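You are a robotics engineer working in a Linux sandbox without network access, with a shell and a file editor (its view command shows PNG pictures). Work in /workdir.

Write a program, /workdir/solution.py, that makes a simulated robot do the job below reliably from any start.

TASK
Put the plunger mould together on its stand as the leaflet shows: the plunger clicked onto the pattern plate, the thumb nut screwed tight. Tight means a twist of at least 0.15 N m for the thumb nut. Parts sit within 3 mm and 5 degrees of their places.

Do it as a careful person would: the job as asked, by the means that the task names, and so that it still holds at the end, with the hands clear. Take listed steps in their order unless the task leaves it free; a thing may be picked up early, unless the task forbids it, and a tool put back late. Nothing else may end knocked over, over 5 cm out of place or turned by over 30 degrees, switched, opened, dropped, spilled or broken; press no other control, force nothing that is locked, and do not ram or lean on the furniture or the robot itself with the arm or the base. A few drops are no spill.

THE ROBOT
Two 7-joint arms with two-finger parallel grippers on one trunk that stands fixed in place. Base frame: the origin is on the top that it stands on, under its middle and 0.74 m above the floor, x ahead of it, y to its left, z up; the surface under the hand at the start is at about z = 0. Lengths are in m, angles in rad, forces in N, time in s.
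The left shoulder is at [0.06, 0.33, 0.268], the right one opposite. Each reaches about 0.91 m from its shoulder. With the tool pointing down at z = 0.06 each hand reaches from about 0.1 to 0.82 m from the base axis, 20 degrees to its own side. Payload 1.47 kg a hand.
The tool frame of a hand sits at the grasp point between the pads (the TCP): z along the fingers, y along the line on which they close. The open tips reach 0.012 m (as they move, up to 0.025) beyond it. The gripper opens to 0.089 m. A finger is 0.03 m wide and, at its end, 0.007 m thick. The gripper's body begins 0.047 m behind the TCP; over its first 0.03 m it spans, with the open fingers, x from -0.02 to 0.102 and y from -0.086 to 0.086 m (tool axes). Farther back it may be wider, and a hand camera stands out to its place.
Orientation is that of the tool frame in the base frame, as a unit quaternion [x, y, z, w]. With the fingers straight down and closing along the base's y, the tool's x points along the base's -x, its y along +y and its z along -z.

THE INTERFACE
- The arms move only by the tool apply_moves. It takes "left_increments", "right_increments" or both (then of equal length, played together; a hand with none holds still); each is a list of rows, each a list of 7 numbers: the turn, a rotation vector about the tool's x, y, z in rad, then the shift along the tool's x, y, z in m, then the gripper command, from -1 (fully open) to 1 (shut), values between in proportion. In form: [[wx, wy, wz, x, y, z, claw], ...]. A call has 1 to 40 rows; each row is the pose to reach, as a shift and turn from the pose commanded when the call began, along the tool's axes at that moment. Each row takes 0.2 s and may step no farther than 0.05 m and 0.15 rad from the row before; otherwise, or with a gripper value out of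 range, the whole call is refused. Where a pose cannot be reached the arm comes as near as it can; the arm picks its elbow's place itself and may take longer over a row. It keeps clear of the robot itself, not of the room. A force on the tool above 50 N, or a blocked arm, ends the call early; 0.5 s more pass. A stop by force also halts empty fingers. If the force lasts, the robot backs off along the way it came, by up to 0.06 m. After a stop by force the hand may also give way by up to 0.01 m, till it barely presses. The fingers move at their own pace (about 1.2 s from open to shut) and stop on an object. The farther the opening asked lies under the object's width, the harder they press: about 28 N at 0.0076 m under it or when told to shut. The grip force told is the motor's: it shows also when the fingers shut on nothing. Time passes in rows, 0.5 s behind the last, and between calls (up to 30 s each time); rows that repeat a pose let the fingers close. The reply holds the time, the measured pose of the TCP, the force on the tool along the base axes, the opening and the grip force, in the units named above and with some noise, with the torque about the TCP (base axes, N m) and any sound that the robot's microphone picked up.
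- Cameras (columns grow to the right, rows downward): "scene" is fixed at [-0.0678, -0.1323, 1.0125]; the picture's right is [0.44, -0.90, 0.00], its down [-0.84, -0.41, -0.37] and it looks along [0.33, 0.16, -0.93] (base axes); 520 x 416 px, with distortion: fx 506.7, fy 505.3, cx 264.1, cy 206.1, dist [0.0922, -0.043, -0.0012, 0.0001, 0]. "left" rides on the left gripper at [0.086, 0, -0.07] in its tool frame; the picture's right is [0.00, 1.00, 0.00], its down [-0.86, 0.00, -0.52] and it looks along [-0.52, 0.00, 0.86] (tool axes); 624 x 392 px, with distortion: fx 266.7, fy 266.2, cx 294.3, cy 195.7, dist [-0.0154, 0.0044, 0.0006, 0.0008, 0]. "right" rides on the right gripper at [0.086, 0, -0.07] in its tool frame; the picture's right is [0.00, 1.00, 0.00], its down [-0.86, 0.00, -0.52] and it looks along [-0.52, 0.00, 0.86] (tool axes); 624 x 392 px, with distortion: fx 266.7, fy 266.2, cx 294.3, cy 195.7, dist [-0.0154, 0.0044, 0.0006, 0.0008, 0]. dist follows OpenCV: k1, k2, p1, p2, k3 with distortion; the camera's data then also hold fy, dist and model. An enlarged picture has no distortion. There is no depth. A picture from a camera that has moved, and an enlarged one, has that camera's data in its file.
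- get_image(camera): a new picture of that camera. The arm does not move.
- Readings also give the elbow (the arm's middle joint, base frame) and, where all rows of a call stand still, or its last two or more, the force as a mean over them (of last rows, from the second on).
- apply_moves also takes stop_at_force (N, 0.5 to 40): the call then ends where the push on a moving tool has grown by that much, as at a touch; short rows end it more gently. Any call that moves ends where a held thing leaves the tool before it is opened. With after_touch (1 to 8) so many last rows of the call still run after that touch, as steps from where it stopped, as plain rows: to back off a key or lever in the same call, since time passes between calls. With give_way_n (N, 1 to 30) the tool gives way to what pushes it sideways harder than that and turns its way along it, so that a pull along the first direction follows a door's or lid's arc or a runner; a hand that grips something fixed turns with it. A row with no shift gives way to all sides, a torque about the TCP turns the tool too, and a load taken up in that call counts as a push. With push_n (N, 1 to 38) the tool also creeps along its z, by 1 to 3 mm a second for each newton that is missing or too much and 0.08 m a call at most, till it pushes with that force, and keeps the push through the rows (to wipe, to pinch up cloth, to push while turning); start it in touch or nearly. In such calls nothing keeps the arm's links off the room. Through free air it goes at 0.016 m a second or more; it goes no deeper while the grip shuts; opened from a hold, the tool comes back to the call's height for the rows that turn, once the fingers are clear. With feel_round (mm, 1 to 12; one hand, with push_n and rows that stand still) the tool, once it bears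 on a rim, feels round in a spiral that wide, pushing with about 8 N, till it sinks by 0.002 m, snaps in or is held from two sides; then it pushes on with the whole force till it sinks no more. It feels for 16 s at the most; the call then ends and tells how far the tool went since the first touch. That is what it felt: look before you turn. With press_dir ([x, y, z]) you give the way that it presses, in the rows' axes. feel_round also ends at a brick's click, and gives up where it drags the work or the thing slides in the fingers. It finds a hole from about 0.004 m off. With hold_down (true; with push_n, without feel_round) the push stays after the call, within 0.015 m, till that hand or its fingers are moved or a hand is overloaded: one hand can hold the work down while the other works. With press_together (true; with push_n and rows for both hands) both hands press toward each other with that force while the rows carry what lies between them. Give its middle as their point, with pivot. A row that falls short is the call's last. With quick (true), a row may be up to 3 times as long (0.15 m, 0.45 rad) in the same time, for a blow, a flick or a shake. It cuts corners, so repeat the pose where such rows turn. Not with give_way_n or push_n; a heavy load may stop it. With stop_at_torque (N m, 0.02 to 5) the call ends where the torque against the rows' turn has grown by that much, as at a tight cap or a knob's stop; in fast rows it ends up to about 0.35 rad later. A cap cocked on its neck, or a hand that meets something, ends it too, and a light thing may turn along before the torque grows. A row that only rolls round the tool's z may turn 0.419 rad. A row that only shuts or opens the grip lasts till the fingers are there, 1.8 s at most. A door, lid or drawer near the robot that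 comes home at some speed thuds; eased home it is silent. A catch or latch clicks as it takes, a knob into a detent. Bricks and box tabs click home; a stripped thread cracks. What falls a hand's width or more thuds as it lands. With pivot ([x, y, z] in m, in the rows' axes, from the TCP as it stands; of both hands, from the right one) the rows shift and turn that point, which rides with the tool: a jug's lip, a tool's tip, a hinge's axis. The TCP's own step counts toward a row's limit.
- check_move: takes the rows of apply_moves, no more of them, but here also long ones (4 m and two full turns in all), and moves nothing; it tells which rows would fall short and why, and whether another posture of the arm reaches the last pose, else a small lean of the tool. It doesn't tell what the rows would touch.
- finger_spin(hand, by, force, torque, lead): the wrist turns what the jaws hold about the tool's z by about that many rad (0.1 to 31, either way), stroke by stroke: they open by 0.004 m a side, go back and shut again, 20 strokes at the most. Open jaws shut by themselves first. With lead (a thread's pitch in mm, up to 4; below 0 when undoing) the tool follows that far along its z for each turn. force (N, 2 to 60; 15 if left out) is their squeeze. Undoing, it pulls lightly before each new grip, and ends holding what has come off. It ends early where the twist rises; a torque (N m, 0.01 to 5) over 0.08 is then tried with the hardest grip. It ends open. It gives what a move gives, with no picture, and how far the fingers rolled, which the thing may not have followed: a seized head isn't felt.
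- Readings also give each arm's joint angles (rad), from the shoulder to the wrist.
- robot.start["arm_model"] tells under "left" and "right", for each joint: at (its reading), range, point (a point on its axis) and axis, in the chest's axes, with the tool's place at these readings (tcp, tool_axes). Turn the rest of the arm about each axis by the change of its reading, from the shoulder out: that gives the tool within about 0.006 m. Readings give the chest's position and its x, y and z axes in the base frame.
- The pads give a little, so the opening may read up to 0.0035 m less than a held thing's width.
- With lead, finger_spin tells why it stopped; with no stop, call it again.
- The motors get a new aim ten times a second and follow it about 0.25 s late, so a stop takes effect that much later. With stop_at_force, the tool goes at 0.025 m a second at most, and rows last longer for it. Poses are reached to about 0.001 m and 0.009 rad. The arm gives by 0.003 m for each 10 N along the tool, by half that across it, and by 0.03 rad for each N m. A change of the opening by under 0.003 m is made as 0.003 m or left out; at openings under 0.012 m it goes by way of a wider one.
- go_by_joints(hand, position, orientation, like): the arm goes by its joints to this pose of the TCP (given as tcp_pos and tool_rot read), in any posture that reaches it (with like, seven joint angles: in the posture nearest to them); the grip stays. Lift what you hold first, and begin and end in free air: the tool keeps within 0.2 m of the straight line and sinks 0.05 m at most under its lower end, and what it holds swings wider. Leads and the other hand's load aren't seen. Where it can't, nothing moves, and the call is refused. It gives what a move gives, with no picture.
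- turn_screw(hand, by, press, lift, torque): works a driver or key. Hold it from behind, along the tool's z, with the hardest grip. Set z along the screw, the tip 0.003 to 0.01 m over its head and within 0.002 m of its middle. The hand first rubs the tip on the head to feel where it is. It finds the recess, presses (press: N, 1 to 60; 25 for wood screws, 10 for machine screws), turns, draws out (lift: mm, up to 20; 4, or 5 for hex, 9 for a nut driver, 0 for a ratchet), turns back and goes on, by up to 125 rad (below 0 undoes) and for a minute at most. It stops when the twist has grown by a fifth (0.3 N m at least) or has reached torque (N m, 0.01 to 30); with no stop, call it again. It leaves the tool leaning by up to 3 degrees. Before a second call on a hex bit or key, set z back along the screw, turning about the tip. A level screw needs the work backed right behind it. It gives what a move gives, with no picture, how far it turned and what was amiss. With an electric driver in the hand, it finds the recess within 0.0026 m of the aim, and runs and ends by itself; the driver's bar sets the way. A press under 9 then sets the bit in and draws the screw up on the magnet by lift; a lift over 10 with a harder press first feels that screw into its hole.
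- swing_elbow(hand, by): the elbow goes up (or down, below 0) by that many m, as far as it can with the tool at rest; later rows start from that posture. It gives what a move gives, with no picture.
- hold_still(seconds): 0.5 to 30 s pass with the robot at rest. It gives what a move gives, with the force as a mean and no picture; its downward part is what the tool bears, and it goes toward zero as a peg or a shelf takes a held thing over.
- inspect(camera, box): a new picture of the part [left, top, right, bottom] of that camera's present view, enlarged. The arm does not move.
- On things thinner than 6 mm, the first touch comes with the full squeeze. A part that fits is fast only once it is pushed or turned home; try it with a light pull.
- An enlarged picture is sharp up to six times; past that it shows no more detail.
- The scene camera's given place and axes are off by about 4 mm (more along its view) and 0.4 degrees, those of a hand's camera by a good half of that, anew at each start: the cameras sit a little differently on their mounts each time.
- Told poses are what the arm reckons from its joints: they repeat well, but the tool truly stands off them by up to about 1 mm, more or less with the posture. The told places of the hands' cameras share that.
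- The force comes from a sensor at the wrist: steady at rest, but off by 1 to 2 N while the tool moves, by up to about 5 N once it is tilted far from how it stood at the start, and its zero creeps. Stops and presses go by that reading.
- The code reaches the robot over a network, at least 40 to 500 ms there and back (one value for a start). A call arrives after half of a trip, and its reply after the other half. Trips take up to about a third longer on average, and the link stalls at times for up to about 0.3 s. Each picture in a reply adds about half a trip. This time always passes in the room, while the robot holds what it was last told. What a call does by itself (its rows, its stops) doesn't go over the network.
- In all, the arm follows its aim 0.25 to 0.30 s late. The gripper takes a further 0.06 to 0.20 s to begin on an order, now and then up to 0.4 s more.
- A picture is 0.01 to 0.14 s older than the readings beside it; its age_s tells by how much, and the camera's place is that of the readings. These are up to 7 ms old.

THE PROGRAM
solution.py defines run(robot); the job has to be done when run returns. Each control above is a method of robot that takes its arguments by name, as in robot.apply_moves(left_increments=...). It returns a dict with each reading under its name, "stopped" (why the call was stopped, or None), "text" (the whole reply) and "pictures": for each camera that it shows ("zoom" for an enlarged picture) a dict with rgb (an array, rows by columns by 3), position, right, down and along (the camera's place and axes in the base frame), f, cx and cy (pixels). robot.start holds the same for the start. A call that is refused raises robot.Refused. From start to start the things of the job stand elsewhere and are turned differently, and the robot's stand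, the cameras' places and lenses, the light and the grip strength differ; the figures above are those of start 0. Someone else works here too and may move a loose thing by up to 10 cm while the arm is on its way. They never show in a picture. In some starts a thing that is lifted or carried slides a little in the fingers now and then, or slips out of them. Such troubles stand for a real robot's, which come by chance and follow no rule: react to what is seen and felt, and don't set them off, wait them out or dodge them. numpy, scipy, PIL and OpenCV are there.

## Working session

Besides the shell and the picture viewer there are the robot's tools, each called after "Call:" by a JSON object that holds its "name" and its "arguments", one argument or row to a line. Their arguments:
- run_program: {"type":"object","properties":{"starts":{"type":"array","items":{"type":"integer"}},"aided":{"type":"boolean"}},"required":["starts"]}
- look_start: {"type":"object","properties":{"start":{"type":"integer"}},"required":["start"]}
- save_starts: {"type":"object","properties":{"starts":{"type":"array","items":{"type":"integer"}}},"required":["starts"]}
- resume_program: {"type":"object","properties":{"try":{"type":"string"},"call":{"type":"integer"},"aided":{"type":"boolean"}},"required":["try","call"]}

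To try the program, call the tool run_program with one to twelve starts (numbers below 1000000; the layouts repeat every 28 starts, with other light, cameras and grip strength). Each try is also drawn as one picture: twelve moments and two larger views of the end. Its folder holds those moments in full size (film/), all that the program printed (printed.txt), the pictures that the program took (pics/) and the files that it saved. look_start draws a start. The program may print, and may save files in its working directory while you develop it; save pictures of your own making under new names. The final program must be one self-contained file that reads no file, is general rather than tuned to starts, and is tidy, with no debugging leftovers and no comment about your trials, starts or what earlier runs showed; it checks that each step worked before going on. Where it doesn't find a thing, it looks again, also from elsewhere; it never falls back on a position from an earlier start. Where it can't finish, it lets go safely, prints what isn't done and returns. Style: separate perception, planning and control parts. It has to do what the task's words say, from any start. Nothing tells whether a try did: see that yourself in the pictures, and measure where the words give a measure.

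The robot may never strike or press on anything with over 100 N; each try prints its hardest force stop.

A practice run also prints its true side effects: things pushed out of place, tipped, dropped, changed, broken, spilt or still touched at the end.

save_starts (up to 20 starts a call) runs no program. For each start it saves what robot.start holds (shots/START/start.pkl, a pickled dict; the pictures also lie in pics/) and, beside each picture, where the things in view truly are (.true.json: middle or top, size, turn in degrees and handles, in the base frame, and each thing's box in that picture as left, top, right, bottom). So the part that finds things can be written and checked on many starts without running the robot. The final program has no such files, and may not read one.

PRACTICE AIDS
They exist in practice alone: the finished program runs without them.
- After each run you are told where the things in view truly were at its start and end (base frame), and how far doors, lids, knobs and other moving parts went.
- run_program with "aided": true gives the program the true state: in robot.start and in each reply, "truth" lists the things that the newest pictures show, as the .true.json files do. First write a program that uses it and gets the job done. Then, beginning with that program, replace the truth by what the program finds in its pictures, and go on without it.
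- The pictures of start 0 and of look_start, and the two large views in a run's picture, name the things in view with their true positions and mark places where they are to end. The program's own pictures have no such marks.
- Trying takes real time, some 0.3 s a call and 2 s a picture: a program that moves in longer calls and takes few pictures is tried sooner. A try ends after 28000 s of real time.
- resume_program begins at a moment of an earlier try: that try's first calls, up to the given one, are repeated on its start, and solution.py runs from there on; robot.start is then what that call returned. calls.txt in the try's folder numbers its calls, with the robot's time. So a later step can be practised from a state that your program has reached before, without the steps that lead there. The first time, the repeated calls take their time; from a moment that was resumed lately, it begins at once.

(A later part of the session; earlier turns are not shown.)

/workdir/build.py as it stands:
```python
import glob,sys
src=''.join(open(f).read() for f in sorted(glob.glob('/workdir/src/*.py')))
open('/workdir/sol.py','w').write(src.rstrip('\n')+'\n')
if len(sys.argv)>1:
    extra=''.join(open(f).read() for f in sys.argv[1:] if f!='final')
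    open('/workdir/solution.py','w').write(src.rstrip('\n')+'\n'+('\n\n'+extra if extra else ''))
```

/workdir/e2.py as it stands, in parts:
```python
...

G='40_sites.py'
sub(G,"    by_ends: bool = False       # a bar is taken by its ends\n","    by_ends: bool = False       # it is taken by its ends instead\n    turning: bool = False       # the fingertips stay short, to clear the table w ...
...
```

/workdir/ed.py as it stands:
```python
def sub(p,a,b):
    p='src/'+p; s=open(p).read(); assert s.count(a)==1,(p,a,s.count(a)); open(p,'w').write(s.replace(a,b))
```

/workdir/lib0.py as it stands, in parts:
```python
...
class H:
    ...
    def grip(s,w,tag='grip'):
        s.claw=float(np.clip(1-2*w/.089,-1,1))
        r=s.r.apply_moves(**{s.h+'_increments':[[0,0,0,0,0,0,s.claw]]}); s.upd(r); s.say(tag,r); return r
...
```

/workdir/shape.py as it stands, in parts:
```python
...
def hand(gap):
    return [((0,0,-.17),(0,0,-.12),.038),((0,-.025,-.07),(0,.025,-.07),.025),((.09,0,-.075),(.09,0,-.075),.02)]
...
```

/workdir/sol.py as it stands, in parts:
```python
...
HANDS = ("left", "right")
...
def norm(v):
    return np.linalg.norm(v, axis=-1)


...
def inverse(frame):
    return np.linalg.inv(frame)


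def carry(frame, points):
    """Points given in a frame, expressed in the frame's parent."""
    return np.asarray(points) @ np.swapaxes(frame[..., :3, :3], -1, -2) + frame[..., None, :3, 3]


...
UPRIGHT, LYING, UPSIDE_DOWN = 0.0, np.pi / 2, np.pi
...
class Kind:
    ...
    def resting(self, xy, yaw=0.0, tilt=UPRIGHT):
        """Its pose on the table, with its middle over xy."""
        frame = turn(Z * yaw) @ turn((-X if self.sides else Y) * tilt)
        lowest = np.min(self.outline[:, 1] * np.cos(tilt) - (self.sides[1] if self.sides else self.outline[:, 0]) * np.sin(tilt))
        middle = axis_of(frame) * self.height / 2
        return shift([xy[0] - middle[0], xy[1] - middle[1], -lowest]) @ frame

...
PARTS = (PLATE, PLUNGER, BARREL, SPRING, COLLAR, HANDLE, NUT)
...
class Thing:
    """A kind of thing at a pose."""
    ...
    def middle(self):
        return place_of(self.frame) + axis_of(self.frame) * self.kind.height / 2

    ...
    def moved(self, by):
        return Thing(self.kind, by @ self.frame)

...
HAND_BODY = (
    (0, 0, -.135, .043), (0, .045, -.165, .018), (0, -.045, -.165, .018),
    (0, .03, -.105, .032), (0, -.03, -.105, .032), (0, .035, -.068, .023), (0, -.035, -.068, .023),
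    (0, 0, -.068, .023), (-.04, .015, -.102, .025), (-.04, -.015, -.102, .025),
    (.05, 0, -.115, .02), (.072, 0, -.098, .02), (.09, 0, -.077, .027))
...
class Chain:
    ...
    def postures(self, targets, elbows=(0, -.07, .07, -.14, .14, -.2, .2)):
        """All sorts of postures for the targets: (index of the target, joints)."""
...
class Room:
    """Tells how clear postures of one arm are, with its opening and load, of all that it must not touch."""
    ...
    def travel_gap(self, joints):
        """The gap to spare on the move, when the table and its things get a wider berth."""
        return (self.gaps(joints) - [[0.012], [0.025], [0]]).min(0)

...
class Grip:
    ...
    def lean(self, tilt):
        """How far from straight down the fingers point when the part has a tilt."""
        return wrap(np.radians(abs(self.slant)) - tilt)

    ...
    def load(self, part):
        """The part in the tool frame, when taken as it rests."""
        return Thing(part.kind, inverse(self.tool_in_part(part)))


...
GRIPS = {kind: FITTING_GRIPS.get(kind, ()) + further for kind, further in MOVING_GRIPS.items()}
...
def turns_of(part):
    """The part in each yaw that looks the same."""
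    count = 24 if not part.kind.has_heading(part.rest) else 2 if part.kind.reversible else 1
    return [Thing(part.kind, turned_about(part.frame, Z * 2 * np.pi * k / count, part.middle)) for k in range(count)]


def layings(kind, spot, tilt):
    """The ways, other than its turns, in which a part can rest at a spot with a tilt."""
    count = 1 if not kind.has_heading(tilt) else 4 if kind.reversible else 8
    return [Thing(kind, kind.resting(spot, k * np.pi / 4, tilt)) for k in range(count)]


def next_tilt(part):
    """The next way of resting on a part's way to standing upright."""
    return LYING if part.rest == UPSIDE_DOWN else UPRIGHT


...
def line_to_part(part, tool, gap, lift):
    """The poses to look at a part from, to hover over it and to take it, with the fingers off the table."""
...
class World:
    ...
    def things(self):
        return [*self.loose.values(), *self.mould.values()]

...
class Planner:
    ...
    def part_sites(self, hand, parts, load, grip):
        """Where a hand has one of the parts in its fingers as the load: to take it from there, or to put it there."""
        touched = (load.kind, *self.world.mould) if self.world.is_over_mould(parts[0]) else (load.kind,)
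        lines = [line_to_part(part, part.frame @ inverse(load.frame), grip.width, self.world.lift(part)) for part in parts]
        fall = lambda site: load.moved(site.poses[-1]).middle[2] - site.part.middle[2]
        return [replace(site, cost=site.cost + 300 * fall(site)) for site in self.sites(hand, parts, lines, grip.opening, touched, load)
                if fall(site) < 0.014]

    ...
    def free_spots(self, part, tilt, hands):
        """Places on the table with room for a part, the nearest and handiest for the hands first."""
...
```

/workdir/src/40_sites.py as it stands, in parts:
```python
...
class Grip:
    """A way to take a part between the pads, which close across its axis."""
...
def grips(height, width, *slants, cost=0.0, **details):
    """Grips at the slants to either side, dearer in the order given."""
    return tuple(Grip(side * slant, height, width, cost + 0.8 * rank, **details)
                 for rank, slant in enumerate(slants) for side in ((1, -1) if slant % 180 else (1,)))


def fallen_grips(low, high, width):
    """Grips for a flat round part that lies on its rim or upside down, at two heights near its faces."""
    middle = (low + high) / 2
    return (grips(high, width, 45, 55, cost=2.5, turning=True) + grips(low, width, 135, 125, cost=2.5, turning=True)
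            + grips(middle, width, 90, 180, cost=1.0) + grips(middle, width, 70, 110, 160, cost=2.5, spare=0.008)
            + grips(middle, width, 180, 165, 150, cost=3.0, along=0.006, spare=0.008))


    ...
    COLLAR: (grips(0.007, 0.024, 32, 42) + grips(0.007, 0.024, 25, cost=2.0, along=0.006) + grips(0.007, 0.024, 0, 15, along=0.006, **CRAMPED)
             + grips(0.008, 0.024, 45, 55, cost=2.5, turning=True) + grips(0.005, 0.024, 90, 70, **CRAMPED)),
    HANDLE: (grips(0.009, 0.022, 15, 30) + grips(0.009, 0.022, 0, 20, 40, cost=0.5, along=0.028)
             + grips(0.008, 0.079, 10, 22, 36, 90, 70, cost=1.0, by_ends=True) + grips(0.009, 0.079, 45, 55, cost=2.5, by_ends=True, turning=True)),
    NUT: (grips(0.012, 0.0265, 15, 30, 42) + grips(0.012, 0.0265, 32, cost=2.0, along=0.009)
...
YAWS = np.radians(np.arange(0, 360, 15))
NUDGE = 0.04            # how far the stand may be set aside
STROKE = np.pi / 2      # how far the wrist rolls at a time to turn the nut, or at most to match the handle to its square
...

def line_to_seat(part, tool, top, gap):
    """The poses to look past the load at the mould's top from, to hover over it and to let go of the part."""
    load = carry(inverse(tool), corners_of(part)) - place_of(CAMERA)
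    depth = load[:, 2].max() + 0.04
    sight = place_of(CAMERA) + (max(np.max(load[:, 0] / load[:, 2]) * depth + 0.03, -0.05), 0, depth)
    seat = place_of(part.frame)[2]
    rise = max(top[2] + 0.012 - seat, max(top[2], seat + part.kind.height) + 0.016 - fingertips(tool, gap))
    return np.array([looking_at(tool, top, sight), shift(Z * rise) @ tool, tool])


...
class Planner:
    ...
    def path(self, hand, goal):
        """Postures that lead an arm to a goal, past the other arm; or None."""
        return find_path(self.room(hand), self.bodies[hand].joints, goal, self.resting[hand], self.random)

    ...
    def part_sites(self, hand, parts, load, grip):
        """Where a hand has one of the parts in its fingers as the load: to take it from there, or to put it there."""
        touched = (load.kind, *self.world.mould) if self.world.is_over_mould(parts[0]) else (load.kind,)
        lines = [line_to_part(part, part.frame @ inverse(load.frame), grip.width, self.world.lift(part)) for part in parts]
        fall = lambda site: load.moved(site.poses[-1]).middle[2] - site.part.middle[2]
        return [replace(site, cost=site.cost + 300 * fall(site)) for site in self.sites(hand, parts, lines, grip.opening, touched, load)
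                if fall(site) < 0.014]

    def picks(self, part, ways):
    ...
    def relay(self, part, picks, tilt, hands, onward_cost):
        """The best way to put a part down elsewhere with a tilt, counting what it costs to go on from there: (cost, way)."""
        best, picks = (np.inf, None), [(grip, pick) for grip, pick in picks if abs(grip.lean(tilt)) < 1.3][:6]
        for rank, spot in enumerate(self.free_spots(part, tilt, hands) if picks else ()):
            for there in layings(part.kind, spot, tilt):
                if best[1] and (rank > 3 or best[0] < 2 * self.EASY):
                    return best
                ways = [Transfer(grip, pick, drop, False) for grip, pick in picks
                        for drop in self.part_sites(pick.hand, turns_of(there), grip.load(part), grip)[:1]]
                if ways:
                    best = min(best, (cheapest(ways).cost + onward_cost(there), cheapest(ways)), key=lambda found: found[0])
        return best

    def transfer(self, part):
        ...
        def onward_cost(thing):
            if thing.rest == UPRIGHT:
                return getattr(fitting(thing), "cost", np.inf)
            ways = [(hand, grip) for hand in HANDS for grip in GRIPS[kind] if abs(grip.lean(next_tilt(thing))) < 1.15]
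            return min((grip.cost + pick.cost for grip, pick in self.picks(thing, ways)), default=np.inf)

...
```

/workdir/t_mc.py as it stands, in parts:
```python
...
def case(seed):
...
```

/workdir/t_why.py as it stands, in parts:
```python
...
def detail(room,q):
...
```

```bash
cd /workdir && export OMP_NUM_THREADS=1 OPENBLAS_NUM_THREADS=1 && cat > t_d.py <<'EOF'
from t_mc import *
from t_why import detail
def nm(g): return f"{g.slant}{'e'*g.by_ends}{'t'*g.turning}"
def dbg(seed):
    s,w,B,P,k,th,hit=case(seed); print('##',seed,k.name,np.degrees(th.tilt).round(),hit,th.middle.round(3),'yaw',np.degrees(th.yaw).round())
    picks=P.picks(th,itertools.product(HANDS,GRIPS[k])); nt=next_tilt(th)
    print(' picks',[f"{p.hand[0]}{nm(g)}:{g.cost+p.cost:.1f}" for g,p in picks])
    tp=[(g,p) for g,p in picks if abs(g.lean(nt))<1.3][:6]
    for spot in P.free_spots(th,nt,HANDS)[:3]:
        for there in layings(k,spot,nt)[:2]:
            o=[]
            for g,p in tp:
                ld=g.load(th); d=P.part_sites(p.hand,turns_of(there),ld,g)
                if d: o.append(f"{p.hand[0]}{nm(g)}:{d[0].cost:.1f}")
                else:
                    lines=np.array([line_to_part(q,q.frame@inverse(ld.frame),g.width,.04) for q in turns_of(there)])
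                    room=Room(B[p.hand].chain,w.table,[t for t in w.things() if t.kind is not k],g.opening,None); i,Q=B[p.hand].chain.postures(lines[:,2])
                    v,kk=max((detail(room,q) for q in Q),default=(-1,'noik')); o.append(f"{p.hand[0]}{nm(g)}:X{v*1000:.0f}{kk}")
            print('  ',spot[:2].round(2),o)
for s in eval(sys.argv[1]): dbg(s)
EOF
python t_d.py "[0,7,10,13,17,5]"
```

```text
## 0 handle 90.0  [ 0.211 -0.19   0.011] yaw 15.0
 picks ['l90e:3.6', 'l-90e:3.6', 'l-70e:5.4', 'l70e:6.1', 'r90e:9.2', 'r-90e:9.3', 'r36e:11.0']
   [0.24 0.1 ] ['l-70e:X-11slack', 'l70e:X-63top', 'r36e:X7top']
   [0.24 0.1 ] ['l-70e:X-9things', 'l70e:X-63top', 'r36e:X7top']
   [ 0.34 -0.06] ['l-70e:X-20things', 'l70e:X-63top', 'r36e:X-2things']
   [ 0.34 -0.06] ['l-70e:X-13things', 'l70e:X-63top', 'r36e:X7top']
   [0.28 0.04] ['l-70e:X-5top', 'l70e:X-63top', 'r36e:X7top']
   [0.28 0.04] ['l-70e:X-5top', 'l70e:X-63top', 'r36e:X7top']
## 7 thumb nut 90.0  [0.347 0.028 0.014] yaw 54.0
 picks ['r-90:1.2', 'l90:1.3', 'l-90:1.3', 'r90:1.6', 'r-70:2.8', 'l-70:3.0', 'l-135t:3.2', 'l-110:3.8', 'l110:3.8', 'l-125t:3.9', 'r-135t:4.0', 'r-110:4.0', 'r110:4.1', 'r-125t:4.4', 'l125t:5.7', 'r125t:6.1', 'l-150:6.4', 'r-150:7.3']
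   [ 0.26 -0.08] ['r-70:X-2top', 'l-70:X-2top']
   [ 0.18 -0.06] ['r-70:X-2top', 'l-70:X-2top']
   [0.32 0.02] ['r-70:X-2top', 'l-70:X-2top']
## 10 handle 90.0  [0.453 0.    0.011] yaw -61.0
 picks ['l45et:3.9', 'r45et:3.9', 'r55et:4.4', 'l55et:4.4', 'l-90e:7.2', 'r-90e:7.4', 'l70e:7.6', 'r70e:7.8', 'l-70e:7.8', 'r-70e:8.0', 'l90e:8.0', 'r90e:8.2']
   [0.32 0.08] ['l45et:X-11top', 'r45et:X-11top', 'r55et:X-32top', 'l55et:X-32top', 'l70e:X-63top', 'r70e:X-63top']
   [0.32 0.08] ['l45et:X-11top', 'r45et:X-11top', 'r55et:X-32top', 'l55et:X-32top', 'l70e:X-63top', 'r70e:X-63top']
   [ 0.2  -0.08] ['l45et:X-11top', 'r45et:X-11top', 'r55et:X-38things', 'l55et:X-32top', 'l70e:X-63top', 'r70e:X-63top']
   [ 0.2  -0.08] ['l45et:X-11top', 'r45et:X-11top', 'r55et:X-32top', 'l55et:X-32top', 'l70e:X-63top', 'r70e:X-63top']
   [0.38 0.04] ['l45et:X-11top', 'r45et:X-11top', 'r55et:X-32top', 'l55et:X-32top', 'l70e:X-63top', 'r70e:X-63top']
   [0.38 0.04] ['l45et:X-11top', 'r45et:X-11top', 'r55et:X-32top', 'l55et:X-32top', 'l70e:X-63top', 'r70e:X-63top']
## 13 thumb nut 180.0  [ 0.17  -0.057  0.01 ] yaw -67.0
 picks ['l-160:6.5', 'l-150:6.5', 'l135t:6.6', 'l-165:6.6', 'l125t:7.0', 'r-160:8.5', 'r-165:8.5']
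   [0.28 0.1 ] ['l-160:X-2top', 'l-150:3.9', 'l135t:X-5top', 'l125t:5.4', 'r-160:X-2top']
   [0.28 0.1 ] ['l-160:X-38things', 'l-150:X-37things', 'l135t:X-26things', 'l125t:X-22things', 'r-160:X-38things']
   [0.2 0.1] ['l-160:X-2top', 'l-150:5.0', 'l135t:X-5top', 'l125t:5.5', 'r-160:X-2top']
   [0.2 0.1] ['l-160:X-41robot-1@[ 0.07 -0.01  0.1 ]', 'l-150:X-47robot-1@[ 0.07 -0.01  0.1 ]', 'l135t:X-14robot0@[0.07 0.01 0.1 ]', 'l125t:X-4robot10@[0.07 0.01 0.1 ]', 'r-160:X-41robot-1@[ 0.07 -0.01  0.1 ]']
   [0.16 0.04] ['l-160:X-46robot8@[0.   0.   0.02]', 'l-150:X-41robot1@[0.   0.   0.09]', 'l135t:X-51robot4@[0.07 0.01 0.1 ]', 'l125t:X-38robot4@[0.07 0.01 0.1 ]', 'r-160:X-46robot8@[0.   0.   0.02]']
   [0.16 0.04] ['l-160:X-21robot4@[0.   0.   0.02]', 'l-150:X-35robot4@[ 0.06 -0.01  0.1 ]', 'l135t:X-50robot3@[ 0.07 -0.01  0.1 ]', 'l125t:X-35robot3@[0.07 0.01 0.1 ]', 'r-160:X-21robot4@[0.   0.   0.02]']
## 17 handle 90.0  [ 0.414 -0.377  0.011] yaw -159.0
 picks ['l55et:3.8', 'l45et:4.0', 'r45et:4.1', 'r55et:4.1', 'r-90e:4.9', 'r90e:4.9', 'r70e:5.1', 'r-70e:6.5', 'l70e:6.5', 'l-70e:11.5']
   [ 0.26 -0.02] ['l55et:X-32top', 'l45et:X-11top', 'r45et:X-11top', 'r55et:X-32top', 'r70e:X-63top', 'r-70e:X-5top']
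   [ 0.26 -0.02] ['l55et:X-32top', 'l45et:X-11top', 'r45et:X-11top', 'r55et:X-32top', 'r70e:X-63top', 'r-70e:X-5top']
   [0.32 0.02] ['l55et:X-32top', 'l45et:X-11top', 'r45et:X-11top', 'r55et:X-32top', 'r70e:X-63top', 'r-70e:X-5top']
   [0.32 0.02] ['l55et:X-32top', 'l45et:X-11top', 'r45et:X-11top', 'r55et:X-32top', 'r70e:X-63top', 'r-70e:X-5top']
   [ 0.32 -0.06] ['l55et:X-32top', 'l45et:X-11top', 'r45et:X-11top', 'r55et:X-32top', 'r70e:X-63top', 'r-70e:X-5top']
   [ 0.32 -0.06] ['l55et:X-32top', 'l45et:X-11top', 'r45et:X-11top', 'r55et:X-32top', 'r70e:X-63top', 'r-70e:X-5top']
## 5 collar 90.0  [ 0.194 -0.216  0.012] yaw 22.0
 picks []
   [ 0.22 -0.02] []
   [0.28 0.02] []
   [ 0.3  -0.06] []
```

```bash
cd /workdir && export OMP_NUM_THREADS=1 OPENBLAS_NUM_THREADS=1 && cat > e3.py <<'EOF'
from ed import sub
F='40_sites.py'
sub(F,'''def fallen_grips(low, high, width):
    """Grips for a flat round part that lies on its rim or upside down, at two heights near its faces."""
    middle = (low + high) / 2
    return (grips(high, width, 45, 55, cost=2.5, turning=True) + grips(low, width, 135, 125, cost=2.5, turning=True)
''','''def turning_grips(height, width, tilt=0, **details):
    """Grips that turn a low part by a right angle to a tilt (degrees); the hand leans less while its camera is underneath."""
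    return tuple(Grip(np.sign(lean) * tilt + lean, height, width, 2.0, turning=True, **details) for lean in (-55, -61, 35, 29))


def fallen_grips(low, high, width):
    """Grips for a flat round part that lies on its rim or upside down, at two heights near its faces."""
    middle = (low + high) / 2
    return (turning_grips(high, width) + turning_grips(low, width, 90)
''')
sub(F,"grips(0.008, 0.024, 45, 55, cost=2.5, turning=True)","turning_grips(0.008, 0.024)")
sub(F,"grips(0.009, 0.079, 45, 55, cost=2.5, by_ends=True, turning=True)","turning_grips(0.009, 0.079, by_ends=True)")
sub(F,'''def line_to_seat(part''','''def fall_of(load, part, tool):
    """How far a load falls to where it is to rest, when the tool lets go of it."""
    return load.moved(tool).middle[2] - part.middle[2]


def can_set_down(part, grip, tilt):
    """Whether a part that is taken with a grip can be set down with a tilt, where there is room all round."""
    load, there = grip.load(part), Thing(part.kind, part.kind.resting((0, 0), 0, tilt))
    tool, body = line_to_part(there, there.frame @ inverse(load.frame), grip.width, 0)[-1], np.array(HAND_BODY)
    return (abs(grip.lean(tilt)) < 1.3 and fall_of(load, there, tool) < MAX_FALL
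            and np.min(carry(tool, body[:, :3])[:, 2] - body[:, 3]) > 0.006)


def line_to_seat(part''')
sub(F,'''NUDGE = 0.04  ''','''MAX_FALL = 0.014        # of a part that cannot be lowered all the way to the table
NUDGE = 0.04  ''')
sub(F,'''        fall = lambda site: load.moved(site.poses[-1]).middle[2] - site.part.middle[2]
        return [replace(site, cost=site.cost + 300 * fall(site)) for site in self.sites(hand, parts, lines, grip.opening, touched, load)
                if fall(site) < 0.014]
''','''        fall = fall_of(load, parts[0], lines[0][-1])
        sites = self.sites(hand, parts, lines, grip.opening, touched, load) if fall < MAX_FALL else []
        return [replace(site, cost=site.cost + 300 * fall) for site in sites]
''')
sub(F,"if abs(grip.lean(tilt)) < 1.3][:6]","if can_set_down(part, grip, tilt)][:6]")
sub(F,"if abs(grip.lean(next_tilt(thing))) < 1.15]","if can_set_down(thing, grip, next_tilt(thing))]")
EOF
python e3.py && python build.py && python - <<'EOF'
import sys; sys.path.insert(0,'/workdir')
from t_mc import *
for k in PARTS:
    for tilt in k.tilts+k.falls:
        if tilt==UPRIGHT: continue
        p=Thing(k,k.resting((.3,.1),0,tilt)); nt=next_tilt(p); there=Thing(k,k.resting((.3,.1),0,nt))
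        out=[]
        for g in GRIPS[k]:
            if abs(g.lean(p.rest))<1.1 and can_set_down(p,g,nt) and can_set_down(p,g,p.rest):
                ld=g.load(p); td=line_to_part(there,there.frame@inverse(ld.frame),g.width,0)[-1]
                out.append(f"{g.slant}{'e'*g.by_ends}{'t'*g.turning}:{fall_of(ld,there,td)*1000:.0f}")
        print(k.name,round(np.degrees(tilt)),'->',round(np.degrees(nt)),out)
EOF
```

```text
pattern plate 90 -> 0 ['-55t:0', '-61t:0', '35t:1', '29t:1']
pattern plate 180 -> 90 ['-145t:0', '-151t:-0', '125t:0', '119t:-0', '-150:0']
plunger 102 -> 0 ['47:0', '-65:-0', '58:-0']
barrel 90 -> 0 ['30:0', '45:-0', '-65:-0', '45:-0', '-70:-0']
barrel 180 -> 90 ['-135:0', '-150:0']
spring 90 -> 0 ['30:0', '-65:-0', '35:0', '-55:0', '35:0', '-60:0']
collar 90 -> 0 ['-55t:12', '-61t:12', '35t:9', '29t:8']
handle 90 -> 0 ['-55et:13', '-61et:13', '35et:9', '29et:7']
thumb nut 90 -> 0 ['30:11', '32:11', '-55t:3', '-61t:2', '35t:2', '29t:1']
thumb nut 180 -> 90 ['-145t:7', '-151t:7', '125t:4', '119t:2', '-150:4']
```

```bash
cd /workdir && export OMP_NUM_THREADS=1 OPENBLAS_NUM_THREADS=1 && (timeout 560 python t_mc.py "range(0,60)" > o1.txt 2>&1 & timeout 560 python t_mc.py "range(60,120)" > o2.txt 2>&1; wait); cat o1.txt o2.txt | awk '/!!/ || NF>7' | cut -c1-170; cat o1.txt o2.txt | wc -l
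```

```text
0 L0 handle 90 [] L-61et(3,7) L0(0,0) 5s
1 L1 spring 90 [] R-65(1,2) L0(0,0) 11s
4 L4 handle 90 [base] !!no hand can take the handle 1s
5 L5 collar 90 [] *L0(0,0) !!no hand can take the collar 11s
6 L6 spring 90 [] R-70e(4,1) L-65(1,3) L0(0,0) 12s
7 L7 nut 90 [] L90(0,0) R-61t(1,3) L0(0,0) 7s
9 L9 barrel 180 [] R-135(3,1) R-65(1,2) R30(0,1) 7s
10 L10 handle 90 [] L-90e(4,0) L29et(3,4) R0(0,0) 4s
13 L13 nut 180 [] L119t(4,2) R-55t(2,2) R0(0,0) 7s
15 L15 nut 180 [] R119t(2,2) R-61t(1,3) L0(0,0) 9s
16 L16 spring 90 [] L-65(3,3) L0(0,0) 7s
17 L17 handle 90 [] R-90e(1,0) R29et(3,4) R0(0,0) 3s
18 L18 nut 90 [] R-145t(1,2) R-61t(1,3) R0(0,0) 5s
20 L20 nut 0 [] L15(2,0) L0(0,0) 8s
21 L21 barrel 180 [] L-135(3,1) R-65(1,1) R30(0,1) 7s
22 L22 handle 0 [] L15(2,0) L0(0,1) 2s
23 L23 plate 180 [] L125t(1,2) R-61t(1,3) R0(0,0) 25s
25 L25 spring 0 [peg block] !!no hand can take the spring 8s
26 L26 nut 90 [] L90(1,0) L-61t(1,3) L0(0,0) 7s
27 L27 plate 180 [] L125t(1,3) L-61t(1,3) L0(0,1) 17s
28 L0 collar 90 [peg block] *L15(0,0) !!no hand can take the collar 6s
30 L2 plate 0 [base] *R30(0,0) !!no hand can take the pattern plate 17s
31 L3 spring 90 [] L-60(3,1) R0(0,1) 8s
33 L5 nut 90 [] L-90(1,0) L35t(1,3) L0(0,0) 6s
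35 L7 plate 90 [peg block] *R15(0,0) *R15(0,0) *R15(0,0) *R15(0,0) *R15(0,0) *R15(0,0) !!loop 130s
37 L9 plunger 0 [] L0(0,0) R0(1,3) 7s
38 L10 plunger 102 [] R47(1,2) R0(0,0) 6s
39 L11 nut 90 [] L-90(1,0) R-61t(1,3) L0(0,0) 6s
40 L12 spring 90 [] R30(2,0) L0(0,0) 9s
41 L13 collar 90 [] R70(3,0) R29t(3,4) R0(0,0) 11s
42 L14 plate 180 [] R125t(1,2) R-61t(1,2) L0(0,0) 25s
43 L15 spring 90 [] R-65(1,3) L0(0,0) 10s
45 L17 nut 90 [] L-90(3,0) L35t(1,3) R0(0,0) 5s
46 L18 spring 90 [] R30(2,0) L0(0,0) 10s
47 L19 plate 180 [] L125t(1,2) L-55t(2,1) R0(0,1) 17s
48 L20 plate 90 [] L-61t(2,3) L-12(0,2) 12s
49 L21 plate 90 [base] !!no hand can take the pattern plate 2s
50 L22 handle 90 [] R-61et(6,7) L0(0,1) 3s
51 L23 barrel 180 [] R-150(0,2) R-65(1,1) R30(0,0) 7s
52 L24 nut 90 [] R-90(0,0) R35t(1,3) R0(0,0) 7s
55 L27 nut 180 [] L119t(2,2) R-61t(1,3) L0(0,1) 9s
56 L0 barrel 180 [easel] R-135(4,1) L30(2,0) L30(0,0) 8s
57 L1 plate 180 [] L125t(1,2) R-55t(2,1) L0(0,0) 23s
60 L4 plunger 102 [easel] L102(1,0) L47(1,2) L0(0,0) 8s
61 L5 barrel 90 [] L90(0,0) L30(2,0) L30(0,0) 7s
62 L6 spring 90 [] L-65(2,3) L0(0,0) 7s
63 L7 spring 90 [] L30(2,0) L0(0,0) 10s
64 L8 spring 90 [] L45(1,1) L-65(1,3) R0(0,0) 11s
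65 L9 plunger 102 [] L47(2,3) R0(1,3) 3s
66 L10 nut 180 [] L119t(2,2) R35t(1,3) R0(0,0) 10s
69 L13 plate 90 [stand] !!no hand can take the pattern plate 5s
72 L16 nut 180 [] L125t(2,4) L-61t(1,3) L0(0,0) 8s
75 L19 collar 0 [handle] L-61t(5,2) R0(0,0) 14s
76 L20 spring 90 [] L-65(1,3) R0(0,1) 10s
77 L21 plate 180 [] L125t(1,2) R-61t(2,2) R-12(0,1) 13s
78 L22 handle 0 [] R-40(3,0) L0(0,1) 2s
79 L23 plate 180 [] L119t(2,1) R-61t(1,3) R0(0,0) 23s
80 L24 nut 180 [] R119t(2,3) R-61t(1,3) R0(0,0) 9s
81 L25 plate 90 [] !!no hand can take the pattern plate 3s
82 L26 handle 90 [] R-61et(2,7) L0(0,0) 2s
84 L0 collar 90 [peg block] *L15(0,0) !!no hand can take the collar 6s
86 L2 nut 90 [] L-90(2,0) L-61t(3,5) L0(0,0) 6s
87 L3 collar 90 [easel] !!no hand can take the collar 2s
89 L5 nut 90 [stand] !!no hand can take the thumb nut 1s
92 L8 spring 90 [] L-65(1,3) R0(0,0) 8s
93 L9 nut 180 [] !!no hand can bring the thumb nut to the mould 0s
95 L11 spring 90 [] R30(2,0) L0(0,0) 11s
96 L12 handle 90 [] R29et(3,4) L0(1,0) 2s
97 L13 plate 180 [] R-151t(1,2) R-55t(3,2) R0(0,0) 23s
98 L14 barrel 180 [] R-150(0,2) R-65(1,1) L30(0,0) 8s
99 L15 nut 90 [] R29t(2,1) L0(0,0) 4s
100 L16 handle 90 [] L29et(4,4) L0(1,0) 1s
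101 L17 barrel 180 [] L-135(2,0) L30(2,0) L30(0,1) 8s
103 L19 spring 0 [base] !!no hand can take the spring 3s
104 L20 collar 90 [] R29t(2,3) R0(0,1) 9s
106 L22 spring 90 [] R-65(1,2) L0(0,0) 9s
107 L23 plate 90 [stand] !!no hand can take the pattern plate 5s
108 L24 plate 180 [] R125t(2,2) R-61t(1,2) R0(0,0) 22s
109 L25 spring 90 [peg block] *L15(0,0) !!no hand can take the spring 13s
110 L26 collar 90 [base] !!no hand can take the collar 2s
112 L0 plunger 102 [] L47(1,2) R0(0,0) 6s
115 L3 collar 90 [] L29t(3,4) R0(0,0) 8s
116 L4 plunger 102 [] L102(0,0) L58(0,3) L0(0,0) 8s
117 L5 plate 180 [] L125t(1,2) L-61t(1,2) L0(0,0) 24s
118 L6 barrel 180 [] L-135(3,3) L-65(1,2) R30(0,0) 7s
119 L7 barrel 180 [] L-135(2,1) R-65(2,2) R30(0,0) 7s
118
```

```bash
cd /workdir && export OMP_NUM_THREADS=1 OPENBLAS_NUM_THREADS=1 && cat > t_d2.py <<'EOF'
from t_mc import *
from t_why import detail
def nm(g): return f"{g.slant}{'e'*g.by_ends}{'t'*g.turning}{'c'*(g.spare<.01)}{'a'*(g.along>0)}"
def dbg(seed):
    s,w,B,P,k,th,hit=case(seed); print('##',seed,k.name,np.degrees(th.tilt).round(),hit,th.middle.round(3),'yaw',np.degrees(th.yaw).round(),'near',sorted((round(float(norm((t.middle-th.middle)[:2])),3),t.kind.name) for t in w.things() if t is not th)[:2])
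    o=[]
    for h in HANDS:
        for g in GRIPS[k]:
            if abs(g.lean(th.rest))>=1.1: continue
            ld=g.load(th); lines=np.array([line_to_part(q,q.frame@inverse(ld.frame),g.width,.04) for q in turns_of(th)])
            r=[]
            for j,l in((2,None),(0,ld)):
                room=Room(B[h].chain,w.table,[t for t in w.things() if t.kind is not k],g.opening,l); i,Q=B[h].chain.postures(lines[:,j])
                r.append(max(((detail(room,q) if j==2 else min(detail(room,q),(room.travel_gap(q[None])[0],'travel'))) for q in Q),default=(-1,'noik')))
            o.append((min(r[0][0],r[1][0]),f"{h[0]}{nm(g)}: "+' | '.join(f'{v*1000:.0f} {kk}' for v,kk in r)))
    for v,m in sorted(o,reverse=True)[:3]: print('   ',m)
for s in eval(sys.argv[1]): dbg(s)
EOF
python t_d2.py "[4,5,25,28,30,49,69,81,87,89,103,109,110]"
```

```text
## 4 handle 90.0 base [ 0.164 -0.338  0.011] yaw -8.0 near [(0.17, 'peg block'), (0.201, 'barrel')]
    l29et: -37 robot17@[ 0.06 -0.33  0.04] | -7 travel
    l35et: -38 robot20@[ 0.06 -0.33  0.04] | -5 travel
    r29et: -38 self0-7.17 | -7 travel
## 5 collar 90.0  [ 0.194 -0.216  0.012] yaw 22.0 near [(0.078, 'barrel'), (0.078, 'pattern plate')]
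    l-90c: -6 things | -9 travel
    l90c: -6 things | -9 robot12@[ 0.06 -0.33  0.14]
    l-70c: -16 things | -28 travel
## 25 spring 0.0 peg block [ 0.306 -0.093  0.022] yaw 78.0 near [(0.044, 'peg block'), (0.122, 'thumb nut')]
    r35c: -1 things | 31 travel
    l35c: -1 things | 34 travel
    l-35c: -1 things | 34 travel
## 28 collar 90.0 peg block [ 0.29  -0.186  0.012] yaw 49.0 near [(0.048, 'peg block'), (0.114, 'handle')]
    r90c: -9 things | 18 slack
    r70c: -9 things | 18 travel
    r-90c: -9 things | 18 slack
## 30 pattern plate 0.0 base [0.143 0.307 0.01 ] yaw 33.0 near [(0.103, 'barrel'), (0.15, 'plunger')]
    r25a: -9 robot9@[0.06 0.33 0.14] | -1 robot46@[0.06 0.33 0.07]
    l25a: -9 slack | 2 slack
    r-61t: -10 things | 15 travel
## 49 pattern plate 90.0 base [0.124 0.388 0.023] yaw -56.0 near [(0.097, 'stand'), (0.172, 'plunger')]
    l150ca: -39 self0-7.23 | -3 self0-7.23
    l-150ca: -39 self0-7.17 | 1 self0-7.17
    l125t: -39 self0-7.23 | -23 self0-7.23
## 69 pattern plate 90.0 stand [ 0.292 -0.044  0.023] yaw 100.0 near [(0.062, 'stand'), (0.113, 'peg block')]
    r-90: -4 things | 33 travel
    r90: -4 things | 31 travel
    l90: -4 things | 31 travel
## 81 pattern plate 90.0  [0.08  0.089 0.023] yaw -14.0 near [(0.085, 'stand'), (0.153, 'barrel')]
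    r-61t: -4 things | 13 travel
    l-61t: -4 things | 13 travel
    l-55t: -6 things | 16 robot13@[0.07 0.01 0.1 ]
## 87 collar 90.0 easel [0.489 0.171 0.012] yaw 13.0 near [(0.182, 'handle'), (0.276, 'peg block')]
    l35t: -24 easel | 32 easel
    r35t: -24 easel | 32 easel
    l29t: -24 easel | 28 slack
## 89 thumb nut 90.0 stand [ 0.243 -0.167  0.014] yaw -172.0 near [(0.059, 'barrel'), (0.059, 'collar')]
    l32a: -4 things | -4 travel
    l-61t: -7 things | -4 travel
    l-55t: -9 things | 0 travel
## 103 spring 0.0 base [0.064 0.259 0.022] yaw 66.0 near [(0.156, 'barrel'), (0.156, 'pattern plate')]
    r60c: -30 robot23@[0.06 0.33 0.04] | 14 travel
    r-60c: -30 robot17@[0.06 0.33 0.04] | 33 robot17@[0.06 0.33 0.11]
    l60c: -30 self0-7.23 | 14 travel
## 109 spring 90.0 peg block [ 0.304 -0.094  0.008] yaw 158.0 near [(0.047, 'peg block'), (0.119, 'thumb nut')]
    l35c: -4 things | -3 robot-3@[-0.02  0.    0.21]
    r35c: -4 things | 16 travel
    l-90c: -5 things | 18 travel
## 110 collar 90.0 base [ 0.131 -0.35   0.012] yaw -85.0 near [(0.177, 'peg block'), (0.208, 'handle')]
    r29t: -42 self0-7.27 | -1 self0-7.27
    r35t: -43 self0-7.27 | -4 self0-7.27
    r-55t: -44 self0-7.13 | -24 self0-7.13
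```

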